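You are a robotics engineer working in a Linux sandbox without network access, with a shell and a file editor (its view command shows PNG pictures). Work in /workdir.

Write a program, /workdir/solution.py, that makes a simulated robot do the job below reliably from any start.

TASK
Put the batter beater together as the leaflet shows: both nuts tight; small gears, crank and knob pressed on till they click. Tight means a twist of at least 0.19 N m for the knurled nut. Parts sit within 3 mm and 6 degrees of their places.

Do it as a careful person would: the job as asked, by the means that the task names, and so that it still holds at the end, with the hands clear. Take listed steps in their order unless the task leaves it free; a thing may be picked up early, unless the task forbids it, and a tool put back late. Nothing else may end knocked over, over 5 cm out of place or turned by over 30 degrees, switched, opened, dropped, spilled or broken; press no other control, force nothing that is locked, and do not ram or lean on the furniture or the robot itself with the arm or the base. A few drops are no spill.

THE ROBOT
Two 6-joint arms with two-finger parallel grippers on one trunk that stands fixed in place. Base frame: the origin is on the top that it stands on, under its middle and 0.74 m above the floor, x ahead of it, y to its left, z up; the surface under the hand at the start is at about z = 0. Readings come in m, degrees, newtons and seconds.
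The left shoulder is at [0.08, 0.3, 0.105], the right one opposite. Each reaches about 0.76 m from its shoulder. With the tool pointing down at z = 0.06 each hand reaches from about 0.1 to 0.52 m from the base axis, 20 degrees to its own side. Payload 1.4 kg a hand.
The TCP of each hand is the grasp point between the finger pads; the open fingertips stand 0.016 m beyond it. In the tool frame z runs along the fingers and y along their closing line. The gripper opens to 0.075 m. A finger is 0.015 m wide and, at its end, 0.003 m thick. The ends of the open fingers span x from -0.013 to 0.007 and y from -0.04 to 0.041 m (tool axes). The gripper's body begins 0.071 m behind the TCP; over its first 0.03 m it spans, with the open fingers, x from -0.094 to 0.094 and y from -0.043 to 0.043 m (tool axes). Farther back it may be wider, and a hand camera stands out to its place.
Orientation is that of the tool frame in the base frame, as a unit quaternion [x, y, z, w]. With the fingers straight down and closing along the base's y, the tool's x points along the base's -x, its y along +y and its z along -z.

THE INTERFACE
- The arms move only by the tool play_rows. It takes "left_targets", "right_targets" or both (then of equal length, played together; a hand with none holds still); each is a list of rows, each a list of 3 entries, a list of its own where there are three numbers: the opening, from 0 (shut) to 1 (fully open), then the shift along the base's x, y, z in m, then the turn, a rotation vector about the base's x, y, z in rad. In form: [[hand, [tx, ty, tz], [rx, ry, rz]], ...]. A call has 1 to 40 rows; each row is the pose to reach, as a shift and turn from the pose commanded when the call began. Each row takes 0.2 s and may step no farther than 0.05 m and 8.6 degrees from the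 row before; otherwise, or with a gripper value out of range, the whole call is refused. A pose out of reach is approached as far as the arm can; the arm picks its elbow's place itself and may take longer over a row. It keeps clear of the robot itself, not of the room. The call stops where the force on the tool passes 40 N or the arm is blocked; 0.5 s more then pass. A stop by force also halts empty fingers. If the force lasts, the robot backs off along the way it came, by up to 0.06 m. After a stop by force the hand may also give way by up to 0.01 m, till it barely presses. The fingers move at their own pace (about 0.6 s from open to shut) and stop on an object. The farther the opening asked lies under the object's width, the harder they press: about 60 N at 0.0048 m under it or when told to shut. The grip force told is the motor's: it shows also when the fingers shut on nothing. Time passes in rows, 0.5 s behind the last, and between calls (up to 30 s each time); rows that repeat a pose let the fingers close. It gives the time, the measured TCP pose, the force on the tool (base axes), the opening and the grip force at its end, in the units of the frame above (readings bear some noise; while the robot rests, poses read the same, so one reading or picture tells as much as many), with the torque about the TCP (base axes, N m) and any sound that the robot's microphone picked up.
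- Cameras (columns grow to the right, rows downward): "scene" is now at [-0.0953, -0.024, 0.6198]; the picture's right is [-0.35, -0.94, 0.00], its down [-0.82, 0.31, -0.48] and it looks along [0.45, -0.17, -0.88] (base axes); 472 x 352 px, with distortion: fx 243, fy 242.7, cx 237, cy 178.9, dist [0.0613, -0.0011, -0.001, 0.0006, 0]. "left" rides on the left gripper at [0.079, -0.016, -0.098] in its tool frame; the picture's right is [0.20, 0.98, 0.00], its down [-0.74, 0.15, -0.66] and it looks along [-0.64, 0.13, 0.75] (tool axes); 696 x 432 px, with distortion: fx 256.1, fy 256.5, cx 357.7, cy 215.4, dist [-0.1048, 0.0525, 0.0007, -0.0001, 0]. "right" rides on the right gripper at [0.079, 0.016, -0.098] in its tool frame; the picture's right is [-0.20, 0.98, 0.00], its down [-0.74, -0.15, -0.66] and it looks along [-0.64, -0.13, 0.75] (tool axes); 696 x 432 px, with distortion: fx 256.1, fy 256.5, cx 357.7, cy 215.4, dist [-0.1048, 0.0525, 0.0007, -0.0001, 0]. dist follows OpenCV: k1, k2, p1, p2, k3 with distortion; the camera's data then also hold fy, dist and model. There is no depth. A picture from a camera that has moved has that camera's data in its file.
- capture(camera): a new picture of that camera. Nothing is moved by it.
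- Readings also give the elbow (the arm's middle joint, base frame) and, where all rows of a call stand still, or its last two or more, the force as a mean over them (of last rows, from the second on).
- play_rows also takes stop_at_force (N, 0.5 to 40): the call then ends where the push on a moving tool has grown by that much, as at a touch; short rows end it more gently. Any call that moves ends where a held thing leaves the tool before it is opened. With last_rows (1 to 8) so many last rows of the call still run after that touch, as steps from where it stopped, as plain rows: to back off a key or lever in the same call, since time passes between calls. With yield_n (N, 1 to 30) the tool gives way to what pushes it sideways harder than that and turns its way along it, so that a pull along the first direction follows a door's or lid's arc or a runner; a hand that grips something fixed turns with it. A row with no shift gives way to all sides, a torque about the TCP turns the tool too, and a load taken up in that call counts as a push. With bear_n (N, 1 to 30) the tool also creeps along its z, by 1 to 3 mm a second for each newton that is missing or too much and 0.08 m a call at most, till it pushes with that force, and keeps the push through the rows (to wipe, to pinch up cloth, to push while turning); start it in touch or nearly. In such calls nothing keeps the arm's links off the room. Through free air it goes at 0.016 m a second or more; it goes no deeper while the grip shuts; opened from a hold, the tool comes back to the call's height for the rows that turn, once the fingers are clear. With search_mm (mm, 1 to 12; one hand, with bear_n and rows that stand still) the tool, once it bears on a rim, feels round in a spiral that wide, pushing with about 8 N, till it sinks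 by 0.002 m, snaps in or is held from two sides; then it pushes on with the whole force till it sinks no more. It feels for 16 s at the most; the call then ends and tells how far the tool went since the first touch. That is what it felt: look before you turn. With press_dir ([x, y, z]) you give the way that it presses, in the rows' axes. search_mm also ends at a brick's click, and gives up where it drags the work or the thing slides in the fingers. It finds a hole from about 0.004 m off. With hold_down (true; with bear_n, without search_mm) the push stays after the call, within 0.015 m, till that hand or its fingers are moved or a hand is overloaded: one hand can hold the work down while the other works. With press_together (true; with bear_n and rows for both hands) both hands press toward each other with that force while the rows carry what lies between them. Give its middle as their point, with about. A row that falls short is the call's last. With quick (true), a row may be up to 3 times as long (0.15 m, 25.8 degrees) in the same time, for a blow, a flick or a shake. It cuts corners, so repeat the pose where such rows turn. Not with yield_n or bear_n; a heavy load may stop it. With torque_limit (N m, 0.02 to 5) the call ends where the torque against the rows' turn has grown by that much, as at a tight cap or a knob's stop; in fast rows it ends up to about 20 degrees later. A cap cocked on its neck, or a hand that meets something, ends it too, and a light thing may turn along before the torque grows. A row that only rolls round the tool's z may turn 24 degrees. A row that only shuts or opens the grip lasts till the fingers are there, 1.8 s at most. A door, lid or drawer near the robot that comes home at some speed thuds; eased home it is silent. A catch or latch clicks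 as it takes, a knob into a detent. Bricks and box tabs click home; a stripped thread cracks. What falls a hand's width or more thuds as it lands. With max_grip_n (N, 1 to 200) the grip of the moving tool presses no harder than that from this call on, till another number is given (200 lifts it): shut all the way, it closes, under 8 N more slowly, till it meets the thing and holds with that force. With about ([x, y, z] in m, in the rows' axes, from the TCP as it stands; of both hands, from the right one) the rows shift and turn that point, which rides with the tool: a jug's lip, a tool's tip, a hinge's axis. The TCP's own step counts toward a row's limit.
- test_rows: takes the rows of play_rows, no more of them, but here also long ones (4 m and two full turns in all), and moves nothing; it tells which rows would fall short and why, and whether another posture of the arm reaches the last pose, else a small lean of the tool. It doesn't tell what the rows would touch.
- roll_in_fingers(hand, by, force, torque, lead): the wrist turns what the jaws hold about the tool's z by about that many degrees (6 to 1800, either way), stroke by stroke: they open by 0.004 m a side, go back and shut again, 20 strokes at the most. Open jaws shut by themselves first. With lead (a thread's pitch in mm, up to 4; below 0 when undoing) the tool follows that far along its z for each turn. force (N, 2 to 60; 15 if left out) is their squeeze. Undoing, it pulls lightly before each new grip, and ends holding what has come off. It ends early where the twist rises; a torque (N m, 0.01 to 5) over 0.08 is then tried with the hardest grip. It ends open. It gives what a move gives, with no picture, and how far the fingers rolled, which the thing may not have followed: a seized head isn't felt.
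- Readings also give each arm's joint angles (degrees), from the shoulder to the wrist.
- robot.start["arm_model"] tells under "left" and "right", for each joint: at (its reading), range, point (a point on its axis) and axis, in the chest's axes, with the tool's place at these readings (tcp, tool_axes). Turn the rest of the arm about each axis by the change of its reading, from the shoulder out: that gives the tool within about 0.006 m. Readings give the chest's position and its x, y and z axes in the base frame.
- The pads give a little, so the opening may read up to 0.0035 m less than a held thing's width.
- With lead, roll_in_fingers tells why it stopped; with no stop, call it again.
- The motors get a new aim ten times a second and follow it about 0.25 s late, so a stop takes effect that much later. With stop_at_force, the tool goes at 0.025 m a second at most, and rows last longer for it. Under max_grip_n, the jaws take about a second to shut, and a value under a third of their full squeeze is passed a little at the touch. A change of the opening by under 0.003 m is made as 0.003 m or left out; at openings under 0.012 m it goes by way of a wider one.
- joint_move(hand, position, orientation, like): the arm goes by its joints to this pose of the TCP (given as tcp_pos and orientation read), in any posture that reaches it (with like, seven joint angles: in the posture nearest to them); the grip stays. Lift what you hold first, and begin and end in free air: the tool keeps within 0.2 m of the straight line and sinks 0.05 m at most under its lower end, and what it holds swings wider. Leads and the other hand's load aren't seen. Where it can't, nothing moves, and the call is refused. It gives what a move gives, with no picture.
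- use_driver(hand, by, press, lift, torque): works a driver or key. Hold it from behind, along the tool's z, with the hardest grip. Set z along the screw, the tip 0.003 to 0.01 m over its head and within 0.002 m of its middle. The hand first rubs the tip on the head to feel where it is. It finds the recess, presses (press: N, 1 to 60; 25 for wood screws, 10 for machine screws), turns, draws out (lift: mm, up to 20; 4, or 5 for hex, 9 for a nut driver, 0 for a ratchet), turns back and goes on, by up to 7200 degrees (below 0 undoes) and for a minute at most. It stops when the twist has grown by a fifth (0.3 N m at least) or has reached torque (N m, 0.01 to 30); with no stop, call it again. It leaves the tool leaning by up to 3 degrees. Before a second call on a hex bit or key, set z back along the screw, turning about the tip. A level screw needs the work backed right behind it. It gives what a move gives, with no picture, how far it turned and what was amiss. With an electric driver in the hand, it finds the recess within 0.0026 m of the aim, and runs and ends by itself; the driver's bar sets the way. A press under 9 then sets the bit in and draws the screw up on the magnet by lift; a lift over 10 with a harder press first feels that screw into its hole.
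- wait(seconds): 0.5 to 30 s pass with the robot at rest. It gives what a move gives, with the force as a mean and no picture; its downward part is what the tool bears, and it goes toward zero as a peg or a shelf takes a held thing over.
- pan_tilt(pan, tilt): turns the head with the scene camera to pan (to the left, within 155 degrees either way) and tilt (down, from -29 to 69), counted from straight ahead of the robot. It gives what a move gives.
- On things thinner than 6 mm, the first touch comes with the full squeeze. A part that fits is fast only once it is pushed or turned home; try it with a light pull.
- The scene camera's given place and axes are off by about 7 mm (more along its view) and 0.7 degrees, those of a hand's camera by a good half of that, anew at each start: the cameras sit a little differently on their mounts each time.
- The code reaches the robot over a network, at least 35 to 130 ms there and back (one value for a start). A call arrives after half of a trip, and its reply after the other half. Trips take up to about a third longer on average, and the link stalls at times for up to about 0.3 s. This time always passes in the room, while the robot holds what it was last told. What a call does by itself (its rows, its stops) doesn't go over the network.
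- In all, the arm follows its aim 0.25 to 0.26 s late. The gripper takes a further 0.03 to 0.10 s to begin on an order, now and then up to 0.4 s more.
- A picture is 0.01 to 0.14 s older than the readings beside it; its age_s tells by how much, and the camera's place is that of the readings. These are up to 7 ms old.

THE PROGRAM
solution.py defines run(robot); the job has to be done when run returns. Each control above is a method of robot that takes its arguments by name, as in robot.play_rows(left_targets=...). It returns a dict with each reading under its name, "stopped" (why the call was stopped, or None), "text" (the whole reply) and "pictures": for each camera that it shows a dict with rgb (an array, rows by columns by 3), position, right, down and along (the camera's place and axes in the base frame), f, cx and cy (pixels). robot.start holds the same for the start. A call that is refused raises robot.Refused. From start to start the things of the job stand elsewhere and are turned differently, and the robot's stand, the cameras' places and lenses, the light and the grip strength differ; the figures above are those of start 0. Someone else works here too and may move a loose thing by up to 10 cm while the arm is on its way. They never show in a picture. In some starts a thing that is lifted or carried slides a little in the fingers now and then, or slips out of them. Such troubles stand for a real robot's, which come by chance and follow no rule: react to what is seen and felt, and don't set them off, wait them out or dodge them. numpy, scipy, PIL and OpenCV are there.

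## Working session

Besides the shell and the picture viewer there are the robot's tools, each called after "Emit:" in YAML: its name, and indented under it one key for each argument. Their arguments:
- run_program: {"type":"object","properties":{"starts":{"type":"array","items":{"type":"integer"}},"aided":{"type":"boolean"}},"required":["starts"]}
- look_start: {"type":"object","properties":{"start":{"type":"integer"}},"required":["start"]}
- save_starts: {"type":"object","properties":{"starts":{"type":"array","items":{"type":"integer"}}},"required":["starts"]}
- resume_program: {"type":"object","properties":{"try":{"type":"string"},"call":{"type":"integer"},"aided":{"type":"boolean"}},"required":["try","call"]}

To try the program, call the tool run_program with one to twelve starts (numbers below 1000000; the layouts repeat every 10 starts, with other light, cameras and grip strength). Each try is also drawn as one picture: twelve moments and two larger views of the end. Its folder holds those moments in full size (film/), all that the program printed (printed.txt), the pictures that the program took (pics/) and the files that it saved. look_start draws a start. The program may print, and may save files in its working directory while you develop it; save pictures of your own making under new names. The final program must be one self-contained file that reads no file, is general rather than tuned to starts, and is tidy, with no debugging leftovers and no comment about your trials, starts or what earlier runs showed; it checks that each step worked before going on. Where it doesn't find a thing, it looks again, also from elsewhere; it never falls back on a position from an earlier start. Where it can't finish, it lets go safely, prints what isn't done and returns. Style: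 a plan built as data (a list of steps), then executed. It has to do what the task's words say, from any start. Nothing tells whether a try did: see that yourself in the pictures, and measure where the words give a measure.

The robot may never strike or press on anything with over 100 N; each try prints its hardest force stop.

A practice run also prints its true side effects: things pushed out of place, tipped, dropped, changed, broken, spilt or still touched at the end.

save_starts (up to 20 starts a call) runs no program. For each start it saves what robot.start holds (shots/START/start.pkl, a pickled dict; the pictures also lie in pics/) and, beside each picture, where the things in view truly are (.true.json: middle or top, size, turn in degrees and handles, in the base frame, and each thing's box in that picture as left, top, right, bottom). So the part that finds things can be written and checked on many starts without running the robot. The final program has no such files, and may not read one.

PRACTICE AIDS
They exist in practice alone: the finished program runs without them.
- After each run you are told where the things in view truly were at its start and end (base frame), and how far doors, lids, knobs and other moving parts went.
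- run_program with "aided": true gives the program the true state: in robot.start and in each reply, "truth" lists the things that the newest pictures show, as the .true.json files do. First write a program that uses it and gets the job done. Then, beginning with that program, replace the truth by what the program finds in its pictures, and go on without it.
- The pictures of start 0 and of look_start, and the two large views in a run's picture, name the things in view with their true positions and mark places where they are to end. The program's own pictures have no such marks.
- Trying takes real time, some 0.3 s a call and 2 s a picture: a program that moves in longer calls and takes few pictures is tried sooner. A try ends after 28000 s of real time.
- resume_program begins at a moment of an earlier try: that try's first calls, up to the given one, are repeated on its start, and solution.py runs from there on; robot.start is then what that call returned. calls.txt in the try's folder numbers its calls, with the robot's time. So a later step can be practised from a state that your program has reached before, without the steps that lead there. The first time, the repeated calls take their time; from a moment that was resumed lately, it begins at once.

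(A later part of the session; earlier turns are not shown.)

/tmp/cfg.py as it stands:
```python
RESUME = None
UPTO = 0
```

View /workdir/v/a.jpg

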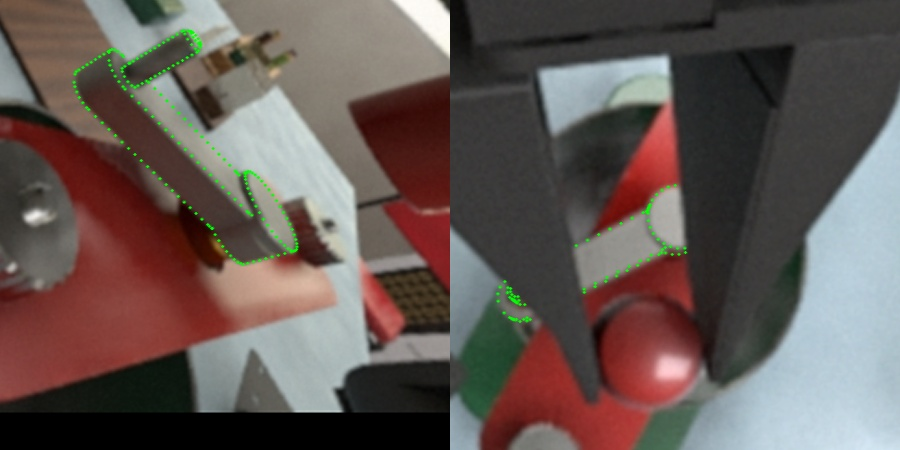

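```bash
cd /workdir && cat dev/mk.sh && cat dev/build.sh && wc -l src/* && ls runs | tail -5 && df -h /workdir | tail -1
```

```text
#!/bin/bash
# mk.sh exfile UPTO [run_startS/sNNNN]
cd /workdir
if [ -n "$3" ]; then echo "RESUME = '/workdir/runs/$3.pkl'" > /tmp/cfg.py; else echo "RESUME = None" > /tmp/cfg.py; fi
echo "UPTO = $2" >> /tmp/cfg.py
dev/build.sh dev/harness.py /tmp/cfg.py dev/$1.py
#!/bin/bash
# build.sh [extra dev files...] -> solution.py
cd /workdir; cat src/*.py "$@" > solution.py; python3 -m py_compile solution.py
    93 src/a_geometry.py
   255 src/b1_solids.py
    80 src/b2_shapes.py
   152 src/c_kinematics.py
   254 src/d_vision.py
   139 src/e_calibration.py
   224 src/f_robot.py
   187 src/g_room.py
   223 src/h_finding.py
   217 src/i_planning.py
   115 src/j_looking.py
   489 src/k_job.py
    46 src/l_plan.py
  2474 total
024_start19
025_start0
025_start1
026_start0
026_start1
/dev/vda        252G  5.5G   76G   7% /
```

```bash
cd /workdir && cat src/k_job.py
```

```text
# ---------------------------------------------------------------- doing the job

SURVEY = ((45, 31, 60, 80, 57, -108), (72, -40, 129, 83, 54, -99), (41, 6, 77, 76, 2, -107), (-51, -18, 97, 74, 20, -81),
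          (61, 3, 66, 83, -5, 95), (4, -22, 126, 17, -59, 107), (-50, 35, 55, 66, -51, 108), (-28, 14, 78, 85, -60, 76),
          (-62, 0, 100, 71, -48, 101), (-67, -23, 106, 84, -19, 111), (-47, -19, 102, 83, -27, 19))
FEELING = [np.array([(0, 0, -6), (0, 0, -8)] + [(x, y, -7) for x, y in offsets]) * MM
           for offsets in ([], [(3, 0), (-3, 0), (0, 3), (0, -3)], [(4, 4), (-4, -4), (-4, 4), (4, -4)])]
LOOKOUTS = ((0.2, 0.05), (0.42, 0.05), (0.45, 0.28), (0.42, 0.48), (0.22, 0.45), (0.3, 0.25))
RING = carry(turns(2, np.arange(8) * np.pi / 4), X)
THREAD, PITCH = 7 * MM, 1 * MM
HOME, FAST = 2.2 * MM, 3.2 * MM
TIGHT = 0.36
HARDEST = 200
TRIES, SEARCHES = 7, 9


class NoWay(Trouble):
    """An arm cannot get to where it is wanted."""


class Lost(Trouble):
    """A thing is not where it was thought to be."""

    def __init__(self, thing):
        super().__init__(f"the {thing.kind} is not where it was")
        self.thing = thing


class Job:
    """Carries out the steps of a plan.

    built holds the parts that are done, by their steps' names; threaded is a part that is on its pins but not yet home;
    lost are the things that have to be looked for again.
    """

    def __init__(self, robot):
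        self.rig = Rig(robot)
        self.room, self.arms = Room(self.rig), list(self.rig.arms.values())
        self.built, self.threaded, self.lost, self.searches = {}, None, [], 0

    # ---- moving

    def go(self, arm, *goals):
        """Takes an arm to the first of some joint vectors to which there is a way."""
        space = self.room.space(arm)
        for space.extra, goal in itertools.product((space.extra, 0.02, 0.04), goals):
            path = space.way(goal)
            if path is not None and arm.follows(path):
                return arm.move(path)
        raise NoWay(f"the {arm.hand} arm finds no way")

    def park(self, *arms):
        for arm in sorted(arms, key=lambda arm: -arm.tool[2, 3]):
            if np.abs(arm.q - arm.mirrored(PARKED)).max() > 5 * DEG:
                self.go(arm, arm.mirrored(PARKED))

    # ---- finding things

    def survey(self):
        """Looks round with all cameras, calibrates the arms and finds the things."""
        rig, room, pictures = self.rig, self.room, []
        for arm in self.arms:
            arm.move([arm.q - 28 * DEG * SHOULDER])
        self.park(*self.arms)
        for arm in self.arms:
            for degrees in SURVEY:
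                path = room.space(arm).way(arm.mirrored(degrees))
                if path is not None:
                    arm.move(path)
                    pictures.append(rig.capture(arm.hand))
            self.park(arm)
        pictures += self.head_pictures()
        room.unseen, room.far_side = 0, 0.72
        calibration = Calibration(rig.chains, pictures)
        calibration.by_landmarks()
        Search(room, pictures).find(["stand"])
        if not room.lacks("stand"):
            calibration.level_by(room.first("stand"))
        for kinds in (LARGE, SMALL, SMALL):
            if any(map(room.lacks, kinds)):
                Search(room, pictures).find(kinds)
                calibration.by_things(room.things)
        room.clutter = Search(room, pictures).clutter(calibration.landmarks.points([picture.pose for picture in pictures]))

    def head_pictures(self):
        for pan, tilt in ((-28, 58), (28, 58), (0, 55)):
            self.rig.call("pan_tilt", pan=pan, tilt=tilt)
            yield self.rig.capture("scene")

    def look_for(self, kinds, near=()):
        """Looks for missing things from new viewpoints: closely round some places, and over the whole table."""
        room, pictures = self.room, []
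        self.park(*self.arms)
        room.unseen = max(SHAPES[kind].height for kind in kinds) + (0.05 if "stand" in kinds else 0)
        try:
            for arm in self.arms:
                spots = [((x, arm.chain.side * y, 0), 0.3) for x, y in LOOKOUTS] + [(place, 0.19) for place in near] * 3
                for number, (spot, distance) in enumerate(spots):
                    eyes = [picture.pose[:3, 3] for picture in pictures[-1 - number % 2:]]
                    views = viewpoints(room.space(arm), spot * (X + Y) + 0.4 * distance * RING, [], eyes, (distance, distance + 0.12), (45, 85))
                    with contextlib.suppress(NoWay):
                        self.go(arm, *views[:3])
                        pictures.append(self.rig.capture(arm.hand))
                self.park(arm)
        finally:
            room.unseen = 0
        for some in (LARGE, SMALL):
            Search(room, pictures).find([kind for kind in some if kind in kinds])

    def find_things(self, needed):
        """Finds again what was lost, and makes sure of the stand and of a loose thing of the kind that is needed."""
        room, stand = self.room, self.built.get("stand")
        gone = self.lost + (list(self.built.values()) if stand in self.lost else [])
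        room.things = [thing for thing in room.things if thing not in gone]
        room.missed += [copy.copy(thing) for thing in self.lost]
        for look in range(3):
            kinds = [kind for kind in LOOKS if room.lacks(kind) > sum(thing.kind == kind and thing.base is not None for thing in gone)]
            urgent = room.lacks("stand") or not room.loose(needed)
            if kinds and self.searches < SEARCHES and (urgent or not look and (self.lost or not stand)):
                self.searches += 1
                self.look_for(kinds, [thing.middle for thing in self.lost])
        if room.lacks("stand"):
            raise Trouble("the stand was not found")
        self.built["stand"], self.lost = room.first("stand"), []
        if stand in gone:
            found = self.built["stand"]
            found.pose = min(found.pose @ turns(2, [0, np.pi]), key=lambda pose: angle_between(pose[:3, 0], stand.pose[:3, 0]))
            for thing in list(self.built.values())[1:]:
                thing.base = found if thing.base is stand else thing.base
                thing.pose = thing.base.pose @ thing.seat
                room.things.append(thing)
        if not room.loose(needed):
            raise Trouble(f"no {needed} was found")

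    def watch(self, watcher, step, rise):
        """Brings an arm's camera to where it sees a step's pins at some height, also past what the other arm holds."""
        arm, seat = self.rig.other(watcher), self.seat(step)
        tips = carry(shift(rise * Z) @ seat, step.holes)
        points = (tips[:, None, None] + 0.009 * RING[:, None] + np.array([-0.009, 0.004])[:, None] * Z).reshape(-1, 3)
        solids = [moved_solids(other.shape.solids, other.pose) for other in self.built.values()]
        solids.append(moved_solids(gripper(arm.gap).solids, arm.tool))
        space = self.room.space(watcher)
        if arm.load:
            solids.append(moved_solids(arm.load.shape.solids, arm.tool @ arm.load.grip))
            sweep = arm.chain.reach(np.array([shift(height * Z) @ seat @ inv(arm.load.grip) for height in (0, step.travel + 0.03)]))
            for q in sweep[slack(sweep) > 0]:
                space.keep_from(q)
        near = 0.09 + 0.6 * np.ptp(tips, axis=0).max()
        self.go(watcher, *viewpoints(space, points, solids, [arm.eye], (near, near + 0.14), (12, 70))[:6])

    def seat(self, step):
        return self.built[step.on].pose @ step.seat

    def glance(self, pictures, focus):
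        """Some pictures, fitted to the beater as far as it is built."""
        glance = Glance(self.rig, pictures, focus)
        glance.add_built(list(self.built.values()))
        return glance

    def pictures(self, *arms):
        return [self.rig.capture(arm.hand) for arm in arms]

    def held(self, arm, glance, doubt):
        """Finds in a glance how a part lies in the fingers; looks wider if it seems to have slid."""
        thing = arm.load
        if not arm.holds():
            raise Lost(thing)
        clearness, fit = glance.best(thing, [(handicap, functools.partial(Glance.add_held, arm=arm, doubt=doubt))
                                             for doubt, handicap in ((doubt, 0), (5, 0.15), (10, 0.27))])
        if clearness < 0.2:
            raise Lost(thing)
        thing.grip = inv(arm.tool) @ fit.where(thing, arm)
        return fit

    def sight(self, arm, step):
        """Looks at a held part and its pins; gives its seat as the arm has to take it."""
        glance = self.glance(self.pictures(*self.arms), carry(arm.tool @ arm.load.grip, step.holes))
        glance = self.held(arm, glance, 1.5)
        if max(glance.clearness(thing) for thing in self.built.values() if thing.kind in LARGE) < 0.45:
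            raise Lost(self.built["stand"])
        if step.on == "crank" and glance.clearness(self.built["crank"]) < 0.5:
            raise Trouble("the crank does not show")
        glance.update(self.built.values())
        return glance.where(self.built[step.on], arm) @ step.seat

    def gauge(self, step, pictures, heights, play):
        """Finds the threaded part near one of some heights above its seat; gives its true height and the glance."""
        thing, base = self.threaded, self.built[step.on]

        def add(fit, height):
            fit.add_seated(thing, base, step.seat @ shift(height * Z), np.array([MM, MM, 2.5 * MM, DEG, DEG, DEG]) * play)
            fit.swing(thing)

        glance = self.glance(pictures, carry(self.seat(step), step.holes))
        clearness, fit = glance.best(thing, [(0, functools.partial(add, height=height)) for height in heights])
        offset = (inv(fit.where(base) @ step.seat) @ fit.where(thing))[:3, 3]
        if clearness < 0.5 or np.linalg.norm(offset[:2]) > 4 * MM or offset[2] < -4 * MM:
            raise Lost(thing)
        fit.update([thing, *self.built.values()])
        return offset[2], fit

    def is_home(self, step):
        """Whether the threaded part is down on its seat; looks from other sides too if it does not show."""
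        thing = self.threaded
        heights = np.arange(0, np.clip(thing.pose[2, 3] - self.seat(step)[2, 3], 0, step.travel) + 4 * MM, 7 * MM)
        for watcher in (None, *self.arms):
            with contextlib.suppress(Lost, NoWay):
                if watcher:
                    self.watch(watcher, step, thing.shape.height)
                    heights = np.arange(0, step.travel, 7 * MM)
                return self.gauge(step, self.pictures(*self.arms), heights, 1.4)[0] < (FAST if step.fastening else HOME)
        self.threaded = None
        raise Lost(thing)

    # ---- handling parts

    def go_over(self, arm, thing):
        """Brings a hand over a thing and looks at it, again if it lay aside; gives its pose as the arm has to take it."""
        for _ in range(3):
            self.go(arm, arm.chain.reach(shift(ABOVE * Z) @ thing.pose @ arm.grasp.pose))
            expected = carry(thing.pose, arm.grasp.place)
            glance = Glance(self.rig, self.pictures(arm), [expected])
            if thing is self.threaded:
                glance.add_built(list(self.built.values()))
            clearness, glance = glance.best(thing, [(handicap, functools.partial(Glance.add_lying, thing=thing, doubt=doubt * MM))
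                                                    for doubt, handicap in ((2, 0), (5, 0.05), (11, 0.15))])
            if clearness < 0.57:
                raise Lost(thing)
            thing.pose = glance.where(thing)
            if np.linalg.norm(carry(thing.pose, arm.grasp.place) - expected) < 7 * MM:
                break
        return glance.where(thing, arm)

    def take(self, way, thing):
        """Goes over a thing, looks at it and shuts the fingers on it."""
        arm, grasp = way.arm, way.grasp
        self.park(self.rig.other(arm))
        thing.pose, arm.grasp = thing.pose @ way.relabel, grasp
        space = self.room.space(arm, [thing], parked=True)
        q = arm.chain.solve(thing.pose @ grasp.pose)[None]
        gaps = grasp.span + np.array([14, 11, 8, 6]) * MM
        spare = np.array([space.margins(q, gap)[1, 0] for gap in gaps])
        arm.set_gap(min(gaps[spare >= min(spare[-1], 4 * MM) - 0.5 * MM][0], WIDEST))
        pose = self.go_over(arm, thing)
        arm.line(shift(1.5 * HOVER * Z) @ pose @ grasp.pose)
        arm.poise(pose @ grasp.pose, grasp.touch[None], 1.2 * MM)
        if arm.dip(grasp.touch, carry(pose @ grasp.pose, grasp.touch)[2], 3) > 3.5 * MM:
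            arm.line(shift(ABOVE * Z) @ arm.tool)
            raise Trouble(f"the fingers met something on their way to the {thing.kind}")
        arm.set_gap(0, max_grip_n=HARDEST)
        grip = inv(arm.tool) @ pose
        if not arm.holds():
            arm.set_gap(max(grasp.span, arm.gap) + 8 * MM)
            arm.line(shift(ABOVE * Z) @ arm.tool)
            raise Lost(thing)
        thing.grip = shift((grasp.touch - carry(grip @ grasp.pose, grasp.touch)) * Y) @ grip
        arm.load, arm.bias = thing, np.zeros(6)

    def lift(self, arm):
        """Lifts what an arm has taken, and looks how it lies in the fingers."""
        arm.line(shift(ABOVE * Z) @ arm.tool)
        self.held(arm, Glance(self.rig, self.pictures(arm), carry(arm.tool, [arm.grasp.touch])), 2)

    def let_go(self, arm):
        """Takes the strain off an arm, opens its fingers and lifts it clear."""
        thing = arm.load
        with contextlib.suppress(Trouble):
            arm.push(arm.grasp.touch, -2 * Z)
        arm.load, arm.bias, thing.grip, thing.pose = None, np.zeros(6), None, arm.tool @ thing.grip
        arm.set_gap(max(arm.grasp.span, arm.gap) + 9 * MM)
        arm.line(shift(ABOVE * Z) @ arm.tool)

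    def put_down(self, arm, pose):
        thing = arm.load
        self.go(arm, arm.chain.reach(shift(ABOVE * Z) @ pose @ inv(thing.grip)))
        arm.line(shift(4 * MM * Z) @ pose @ inv(thing.grip))
        arm.line(shift(-2.5 * MM * Z) @ pose @ inv(thing.grip), 2 * MM)
        self.let_go(arm)
        thing.pose = pose

    def free_hands(self):
        """Leaves a threaded part on its pins and puts any other back where it was; notes one that has slipped out."""
        for arm in (arm for arm in self.arms if arm.load):
            thing = arm.load
            if thing is self.threaded:
                self.let_go(arm)
            elif arm.holds():
                with contextlib.suppress(Trouble):
                    arm.line(shift(0.02 * Z) @ arm.tool)
                self.put_down(arm, thing.pose)
            else:
                self.lost = list({*self.lost, thing})
                with contextlib.suppress(Trouble):
                    self.let_go(arm)

    def fetch(self, step):
        """Takes up the part for a step in a grasp that suits its seat, putting it down in between if need be."""
        things, base = self.room.loose(step.kind), self.built[step.on]
        for _ in range(4):
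            options = [(plan_carry(self.room, thing, step, base.pose @ seat), thing, seat) for thing in things for seat in step.seats]
            way, thing, step.seat = min(options, key=lambda option: option[0].cost)
            if np.isinf(way.cost):
                break
            self.take(way, thing)
            self.lift(way.arm)
            if way.last:
                return way.arm
            self.put_down(way.arm, way.end)
            things = [thing]
        raise Lost(thing)

    def retake(self, step):
        """Takes hold again of the part that is on its pins but not home."""
        way = plan_hold(self.room, self.threaded, step)
        if np.isinf(way.cost):
            raise Trouble(f"the {step.name} cannot be taken again")
        self.take(way, self.threaded)
        with contextlib.suppress(NoWay):
            self.watch(self.rig.other(way.arm), step, step.travel)
        return way.arm

    # ---- putting parts on

    def height(self, arm, step, seat):
        """How far a held part's holes are above where they belong."""
        return np.max((carry(arm.tool @ arm.load.grip, step.holes) - carry(seat, step.holes))[:, 2])

    def astray(self, arm, step, seat):
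        """How far a held part's holes are beside the lines of their pins."""
        return np.linalg.norm((carry(arm.tool @ arm.load.grip, step.holes) - carry(seat, step.holes))[:, :2], axis=1).max()

    def thread(self, arm, step):
        """Brings a held part's holes onto the tips of their pins; gives its seat as the arm has to take it."""
        thing, middle = arm.load, step.holes.mean(axis=0)
        over = shift((step.travel + 1.5 * HOVER) * Z)
        self.go(arm, arm.chain.reach(over @ self.seat(step) @ inv(thing.grip), carry(thing.grip, middle)))
        self.watch(self.rig.other(arm), step, step.travel)
        for feeling in FEELING:
            for look in range(3):
                seat = self.sight(arm, step)
                pose, holes = shift((step.travel - 1 * MM) * Z) @ seat @ inv(thing.grip), carry(thing.grip, step.holes)
                if look and arm.miss(pose, holes) < 1.3 * MM:
                    break
                arm.poise(pose, holes, 0.9 * MM)
            pivot = carry(thing.grip, middle)
            arm.dip(pivot, carry(seat, middle)[2] + step.travel - 8 * MM)
            for offset in feeling:
                if self.height(arm, step, seat) < step.travel - step.bite:
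                    break
                arm.rub(shift(offset) @ pose, pivot)
            if self.height(arm, step, seat) < step.travel - step.bite and self.astray(arm, step, seat) < 4.5 * MM:
                return seat
            arm.line(over @ seat @ inv(thing.grip), pivot=pivot)
        raise Trouble(f"the {step.name} does not go onto its pins")

    def lower(self, arm, step, seat):
        """Slides a held part down its pins till it rests, and rubs it on where it catches."""
        grip, catches = arm.load.grip, 0
        pivot, height = carry(grip, step.holes.mean(axis=0)), self.height(arm, step, seat)
        while height > 2.5 * MM:
            aim = max(height - 22 * MM, -5 * MM)
            arm.line(shift(aim * Z) @ seat @ inv(grip), 5 * MM, pivot)
            height = self.height(arm, step, seat)
            while height > aim + 7.5 * MM:
                if catches == 6:
                    return
                catches += 1
                depth = (5 if step.twist else 3 + 2.5 * catches) * MM
                arm.rub(shift((height - depth) * Z) @ seat @ inv(grip), pivot, step.twist * (-1) ** catches)
                height, before = self.height(arm, step, seat), height
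                if height < before - 2.5 * MM:
                    break

    def press(self, arm, step, seat):
        """Presses a held part down harder and harder till it clicks."""
        hole = carry(arm.load.grip, step.holes[0])
        for force in range(5, 42, 3):
            arm.push(hole, -force * Z)
            if "snap" in self.rig.heard or "click" in self.rig.heard:
                return
            if arm.force > 33 or self.height(arm, step, seat) < -8 * MM or self.astray(arm, step, seat) > 9 * MM:
                break
        raise Trouble(f"the {step.name} does not click")

    def stroke(self, arm, seat):
        """The angles through which an arm can turn what it holds clockwise on a seat."""
        angles, space = np.arange(0, 211, 7.5) * DEG, self.room.space(arm)
        poses = seat @ turns(2, -angles) @ arm.grasp.pose
        free = np.min([space.clearance(arm.chain.solve(shift(rise * Z) @ poses)) for rise in (0, THREAD)], axis=0) > 0
        return angles[:max(np.argmin(np.r_[free[4:], False]) + 4, 5)]

    def screw(self, arm, step, seat):
        """Runs a nut down stroke by stroke, looking at it before each, and tightens it."""
        thing, grasp, snug = arm.load, arm.grasp, False
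        height, before = min(self.height(arm, step, seat), THREAD), np.inf
        arm.line(shift((height - 1 * MM) * Z) @ seat @ inv(thing.grip), 5 * MM, grasp.touch)
        self.park(self.rig.other(arm))
        angles = self.stroke(arm, seat)
        for _ in range(int(2 * THREAD / PITCH * 2 * np.pi / angles[-1])):
            arm.set_gap(grasp.span + 11 * MM)
            path = arm.chain.reach(shift(height * Z) @ seat @ turns(2, -angles) @ grasp.pose, grasp.touch)
            arm.move(path[np.abs(path - arm.q).sum(axis=1).argmin()::-2], quick=True)
            height, glance = self.gauge(step, self.pictures(arm), [height], 0.5)
            seat = glance.where(self.built[step.on], arm) @ step.seat
            poses = shift(height * Z) @ seat @ turns(2, -angles) @ grasp.pose
            arm.line(poses[0], pivot=grasp.touch)
            poses[:, 2, 3] -= np.minimum(angles / (30 * DEG), 1) * 2 * MM
            path = arm.chain.reach(poses[1:], grasp.touch)
            if height < FAST and (snug or height > before - 0.1 * MM):
                if self.tighten(arm, path):
                    return
            else:
                snug = not self.run_down(arm, path)
            before, height = height, max(height - PITCH * angles[-1] / (2 * np.pi), 0)
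        raise Trouble(f"the {step.name} does not get tight")

    def run_down(self, arm, path):
        """Turns a nut with a grip so light that it would slip before it did harm; tells whether it ran freely."""
        arm.set_gap(0, max_grip_n=15)
        try:
            arm.move(path, torque_limit=0.15)
        except Stopped:
            return False
        return arm.twist < 0.2

    def tighten(self, arm, path):
        """Turns a nut a little at a time with the hardest grip; tells whether the twist got high enough."""
        arm.set_gap(0, max_grip_n=HARDEST)
        twists = [0]
        for q in path:
            arm.move([q])
            twists.append(arm.twist)
            if np.mean(twists[-2:]) > TIGHT:
                return True
        return False

    # ---- whole steps

    def fasten(self, arm, step, seat):
        {None: self.lower, "press": self.press, "screw": self.screw}[step.fastening](arm, step, seat)
        self.let_go(arm)

    def put_on(self, step):
        """Fetches a step's part and puts it on its pins; fastens it too if the grasp suits that, and tells whether it did."""
        arm, self.rig.heard = self.fetch(step), ""
        seat = self.thread(arm, step)
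        self.threaded = arm.load
        if step.fastening == "press":
            arm.line(shift(1 * MM * Z) @ seat @ inv(arm.load.grip), 5 * MM, carry(arm.load.grip, step.holes[0]))
            if pressing_costs(arm.chain, arm.tool, arm.grasp.place, seat) > 1:
                self.let_go(arm)
                return False
        self.fasten(arm, step, seat)
        return True

    def attempt(self, step):
        """One go at a step, from wherever the last one has left its part."""
        if (self.threaded or not self.put_on(step)) and (not self.is_home(step) or step.fastening):
            arm = self.retake(step)
            self.fasten(arm, step, self.sight(arm, step))
        if not self.is_home(step):
            raise Trouble(f"the {step.name} is not down on its seat")
        thing, self.threaded = self.threaded, None
        thing.base, thing.seat, self.built[step.name] = self.built[step.on], step.seat, thing

    def do(self, step):
        """Tries a step till it is seen to be done."""
        for _ in range(TRIES):
            for arm in self.arms:
                arm.grasp = arm.load and arm.grasp
            try:
                self.free_hands()
                self.find_things(step.kind)
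                return self.attempt(step)
            except (Trouble, ValueError) as trouble:
                print(f"{step.name}: {trouble}")
                if isinstance(trouble, Lost) and trouble.thing is not self.threaded:
                    self.lost = list({*self.lost, trouble.thing})
                for arm in (arm for arm in self.arms if arm.grasp):
                    PARTS[step.kind].distrust(arm.grasp)
        raise Trouble(f"the {step.name} could not be put on")

    def finish(self):
        """Empties the hands and takes them away from the work."""
        for action in (self.free_hands, *(functools.partial(self.park, arm) for arm in self.arms * 2)):
            with contextlib.suppress(Trouble, ValueError):
                action()
```

```bash
cd /workdir && cat dev/harness.py dev/ex10.py && dev/mk.sh ex10 14 && cat src/l_plan.py
```

```text
# ================================================================ DEV HARNESS
import os, pickle, time, sys, traceback
np.set_printoptions(precision=2, suppress=True, linewidth=200)
LOG = open('log.txt', 'w', buffering=1)
class Dev:
    calls = 0; t = 0; truth = {}; n = 0; t0 = time.time(); rec = []; tag = ''
_print = print
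def say(*a): _print(f'[{Dev.calls} t{Dev.t:.0f} r{time.time()-Dev.t0:.0f}]', *a, file=LOG)
def mm(v): return np.round(np.asarray(v) * 1e3, 1)
def dev6(P): return f'{mm(P[:3,3])} {np.round(rotation_of(P)/DEG,1)}'
_call = Rig.call
def call(self, control, **a):
    Dev.calls += 1
    r = _call(self, control, **a)
    Dev.t = r.get('time_s', Dev.t)
    if control not in ('capture', 'test_rows'): Dev.last = r
    if r.get('truth'): Dev.truth = r['truth']
    if control == 'test_rows' and 'short' in r['text']: say('TEST', r['text'][:150])
    if control not in ('capture', 'test_rows'):
        odd = [l for l in r['text'].splitlines() if not l.startswith(('left_', 'right_', 'left joints', 'right joints', 'time_s', 'chest', 'head'))]
        odd = ' / '.join(odd)
        if odd != getattr(Dev, 'odd', ''): say('TEXT', control, odd[:600])
        Dev.odd = odd
    return r
Rig.call = call
_play = Arm.play
def play(self, path, **o):
    q0, a0, b = self.motors, self.aim, self.droop(self.q)
    try: return _play(self, path, **o)
    finally: Dev.rec.append((Dev.calls, self.hand, q0, a0, np.array(path), b, self.motors, self.gap, self.load and self.load.kind))
Arm.play = play
def wrap_(cls, name, after=None, before=None):
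    f = getattr(cls, name)
    def g(self, *a, **k):
        c = Dev.calls; b = before(self, *a, **k) if before else None
        r = f(self, *a, **k)
        if after: after(self, r, Dev.calls - c, b, *a, **k)
        return r
    setattr(cls, name, g)
wrap_(Arm, 'poise', lambda s, r, n, b, pose, pts, tol: say(f'  poise {n}x miss {mm(b)} -> {mm(s.miss(pose, pts))} h {mm((carry(s.tool, pts) - carry(pose, pts))[:, 2])} bias {s.bias/DEG}'),
      lambda s, pose, pts, tol: s.miss(pose, pts))
wrap_(Arm, 'dip', lambda s, r, n, b, pt, h, *a: say(f'  dip {n}x left {mm(carry(s.tool, pt)[2] - h)} dq {(s.q - b)/DEG}'), lambda s, pt, h, *a: s.q)
wrap_(Arm, 'rub', lambda s, r, n, b, pose, pt, *a: say(f'  rub {a} off {mm(carry(s.tool, pt) - carry(pose, pt))}'))
wrap_(Arm, 'push', lambda s, r, n, b, pt, f, *t: say(f'  push {f} {t} moved {mm(carry(s.tool, pt) - b)} F {Dev.last[s.hand+"_contact_force"]} M {Dev.last[s.hand+"_moment"]}'), lambda s, pt, *a: carry(s.tool, pt))
wrap_(Job, 'take', lambda s, r, n, b, way, thing: say(f'  took gap {mm(way.arm.gap)} N {Dev.last[way.arm.hand+"_grip_force"]} off {dev6(thing.grip @ way.grasp.pose)}'),
      lambda s, way, thing: say(f'TAKE {thing.kind} {way.arm.hand} p{way.grasp.pitch/DEG:.0f} w{mm(way.grasp.width)} c{way.cost:.1f} at {mm(thing.middle)} up {thing.pose[2,2]:.2f}'))
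wrap_(Arm, 'holds', lambda s, r, n, b: r or say('  NOT HELD gap', mm(s.gap)))
wrap_(Job, 'look_for', lambda s, r, n, b, kinds, *a: say('  LOOKED', n, 'calls; lacks', [k for k in LOOKS if s.room.lacks(k)], [(t.kind, mm(t.middle).tolist(), round(t.pose[2, 2], 2)) for k in kinds for t in s.room.loose(k)]), lambda s, kinds, *a: say('LOOK FOR', kinds, a))
wrap_(Job, 'attempt', before=lambda s, step: say('STEP', step.name))
def print(*a):
    e = sys.exc_info()[2]
    say('PRINT', *a, '<' + '>'.join(f.name for f in traceback.extract_tb(e) if f.name not in ('g', 'do', 'attempt')) if e else '')
wrap_(Job, 'put_down', before=lambda s, arm, pose: say('PUT DOWN', dev6(pose)))
wrap_(Job, 'height', lambda s, r, n, b, arm, step, seat: say(f'  height {mm(r)} of {mm(step.travel)}', dev6(inv(seat) @ arm.tool @ arm.load.grip)))
wrap_(Job, 'lower', lambda s, r, n, b, *a: s.height(*a))
wrap_(Job, 'press', lambda s, r, n, b, *a: s.height(*a))
wrap_(Job, 'is_home', lambda s, r, n, b, step: say('CHECK', step.name, r, dev6(inv(s.seat(step)) @ s.threaded.pose), truths(step.kind)[:120]))
def nuts(): return ' '.join(f"z{t['centre'][2]*1e3:.0f} y{t.get('yaw')} t{t.get('tilt')}" for t in Dev.truth if ('nut' in t['name'] and t['centre'][2] > .1) or 'stand' in t['name'])
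wrap_(Job, 'gauge', lambda s, r, n, b, step, *a: step.kind == 'nut' and say(f'  nut h {mm(r[0])} twist before {b} {nuts()}'), lambda s, *a: getattr(Dev, 'tw', None))
wrap_(Job, 'tighten', lambda s, r, n, b, arm, path: say('  TIGHTEN', r, n, 'calls, last', arm.twist, 'gap', mm(arm.gap)))
wrap_(Job, 'stroke', lambda s, r, n, b, *a: say(f'  stroke {r[-1]/DEG:.0f}'))
wrap_(Arm, 'set_gap', before=lambda s, *a, **k: setattr(Dev, 'tw', Dev.last[s.hand + '_moment'][2] if hasattr(Dev, 'last') else None))
def overlay(fit, picture, points, size=420):
    views = fit.views; fit.views = [v for v in views if v[0] is picture]
    tr = list(fit.trace(range(len(fit.things)))); fit.views = views
    px = picture.project(points); c = (px.min(0) + px.max(0)) / 2; h = max(np.ptp(px, axis=0).max() / 2 + 30, 55); h = min(h, 350)
    s = size / (2 * h); x0, y0 = c - h
    i = cv2.warpAffine(np.ascontiguousarray(picture.rgb[..., ::-1]), np.array([[s, 0, -x0 * s], [0, s, -y0 * s]]), (size, size), flags=cv2.INTER_CUBIC)
    i = (255 * (i / 255.) ** .8).astype(np.uint8)
    for t in tr:
        for p, r in zip(t['pixels'], t['rows']):
            cv2.circle(i, tuple(int(v) for v in (p - [x0, y0]) * s * 16), 12, (0, 255, 0) if t['thing'] == len(fit.things) - 1 else (255, 0, 255), -1, cv2.LINE_AA, 4)
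    return np.ascontiguousarray(i[::-1, ::-1])
_locate = Glance.locate
def locate(self, thing):
    t0 = time.process_time(); c = _locate(self, thing); Dev.n += 1
    pts = np.vstack([carry(self.where(thing), thing.shape.sparse), self.focus.data])
    ims = [overlay(self, p, pts) for p, _ in self.views]
    name = f'g{Dev.calls:04d}_{thing.kind.replace(" ", "")}'
    while os.path.exists(name + '.jpg'): name += '_'
    im = np.hstack(ims); cv2.putText(im, f'{name} {c:.2f}', (3, 14), 0, .5, (0, 255, 255), 1); cv2.imwrite(name + '.jpg', im)
    k = [f for f in self.frames[thing] if isinstance(f, tuple)][-1]; m = self.motion(k)
    cams = ' '.join(f"{p.camera[0]}{mm(self.pose(f)[:3,3] - (self.rig.chains[p.camera].tool(p.joints[p.camera]) @ self.rig.chains[p.camera].mount)[:3,3])}" for p, f in self.views)
    others = ' '.join(f'{t.kind[:3]}{self.clearness(t):.2f}' for t in self.numbers if t is not thing)
    say(f'  glance {thing.kind} {c:.2f} moved {mm(m[:3])} {np.round(m[3:]/DEG,1)} cams {cams} | {others}')
    return c
Glance.locate = locate
class _P(pickle.Pickler):
    def persistent_id(self, o):
        if o is Dev.robot: return ('robot', 0)
        if isinstance(o, Shape): return ('shape', next(k for k, v in SHAPES.items() if v is o))
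        if isinstance(o, Step): return ('step', o.name)
        if isinstance(o, type) and o.__module__ == Shape.__module__: return ('class', o.__name__)
class _U(pickle.Unpickler):
    def persistent_load(self, p):
        return Dev.robot if p[0] == 'robot' else SHAPES[p[1]] if p[0] == 'shape' else globals()[p[1]] if p[0] == 'class' else next(s for s in PLAN if s.name == p[1])
def save(job, tag=''):
    with open(f's{Dev.calls:04d}.pkl', 'wb') as f: _P(f).dump((job, Dev.calls))
    pickle.dump(Dev.rec, open('rec.pkl', 'wb')); say('SAVED', tag)
def start(robot, path=None):
    Dev.robot = robot
    if path is None: return Job(robot)
    job, Dev.calls = _U(open(path, 'rb')).load()
    if not hasattr(job, 'arms'): job.arms, job.threaded, job.lost, job.room.unseen, job.room.missed = list(job.rig.arms.values()), None, [], 0, []
    return job
def truths(kind=None):
    return ' '.join(f"{t['name'].split()[-1]}{mm(t['centre']).astype(int).tolist()}y{t.get('yaw')}t{t.get('tilt')}" for t in Dev.truth if 'centre' in t and t['centre'][2] > .045 and (kind is None or kind.split()[-1] in t['name']))
import fcntl, ctypes, gc
def _slot(*a):
    while True:
        for k in range(4):
            f = open(f'/tmp/slot{k}', 'a')
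            try: fcntl.flock(f, fcntl.LOCK_EX | fcntl.LOCK_NB); Dev.slot = f; return
            except OSError: f.close()
        import select; select.select([], [], [], 1)
def _free(*a):
    gc.collect(); ctypes.CDLL('libc.so.6').malloc_trim(0)
    if getattr(Dev, 'slot', None): Dev.slot.close(); Dev.slot = None
wrap_(Calibration, '__init__', before=_slot); wrap_(Job, 'survey', _free); wrap_(Job, 'look_for', _free)
def run(robot):
    job = start(robot, RESUME)
    try:
        if RESUME is None: job.survey(); save(job, 'survey'); say('lacks', [k for k in LOOKS if job.room.lacks(k)])
        for step in PLAN[:UPTO]:
            if step.name not in job.built: job.do(step); save(job, step.name)
        _print('all done')
    except Exception:
        say(traceback.format_exc()); save(job); _print('failed', step.name)
    job.finish()


# ---------------------------------------------------------------- the plan

class Step:
    """One part to put on, in mm: what carries it, where its seat is on that, and how far it slides along its pins.

    holes are the points of the part that meet the pins' tips first; bearings are the ways in which it may point.
    """

    def __init__(self, name, kind, on, at, travel, holes=((0, 0, 0),), fastening=None, bite=4, twist=0, bearings=(0,)):
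        self.name, self.kind, self.on, self.fastening = name, kind, on, fastening
        self.seats = shift(np.array(at) * MM) @ turns(2, np.array(bearings) * DEG)
        self.seat, self.holes = self.seats[0], np.array(holes) * MM
        self.travel, self.bite, self.twist = travel * MM, bite * MM, twist * DEG


PLAN = [
    Step("pot", "pot", "stand", (0, 0, 15.8), 80.8, [(*at, 67.7) for at in POSTS]),
    Step("first beater", "beater", "pot", (*SHAFTS[0], 4), 55),
    Step("second beater", "beater", "pot", (*SHAFTS[1], 4), 55),
    Step("bridge", "bridge", "stand", (0, 0, 111.7), 52.6, [(*at, 0) for at in POSTS]),
    Step("first small gear", "small gear", "first beater", (0, 0, 100.5), 13.2, fastening="press"),
    Step("second small gear", "small gear", "second beater", (0, 0, 100.5), 13.2, fastening="press"),
    Step("drive gear", "drive gear", "bridge", (0, 0, 8), 14.5, bite=3, twist=20),
    Step("first sleeve", "sleeve", "stand", (*POSTS[0], 119.7), 44.6),
    Step("second sleeve", "sleeve", "stand", (*POSTS[1], 119.7), 44.6),
    Step("cover", "cover", "stand", (0, 0, 140.5), 23.8, [(*at, 0) for at in POSTS]),
    Step("first nut", "nut", "stand", (*POSTS[0], 147.9), 16.4, fastening="screw"),
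    Step("second nut", "nut", "stand", (*POSTS[1], 147.9), 16.4, fastening="screw"),
    Step("crank", "crank", "drive gear", (0, 0, 35.8), 9.2, fastening="press", bite=3, bearings=(8, 188)),
    Step("knob", "knob", "crank", (*CRANK_PIN, 11.1), 18.7, fastening="press"),
]


def run(robot):
    job = Job(robot)
    try:
        job.survey()
        for step in PLAN:
            job.do(step)
    except (Trouble, ValueError) as trouble:
        print(f"Stopping: {trouble}.")
    job.finish()
    undone = [step.name for step in PLAN if step.name not in job.built]
    print(f"Not done: {', '.join(undone)}." if undone else "The batter beater is put together.")
```

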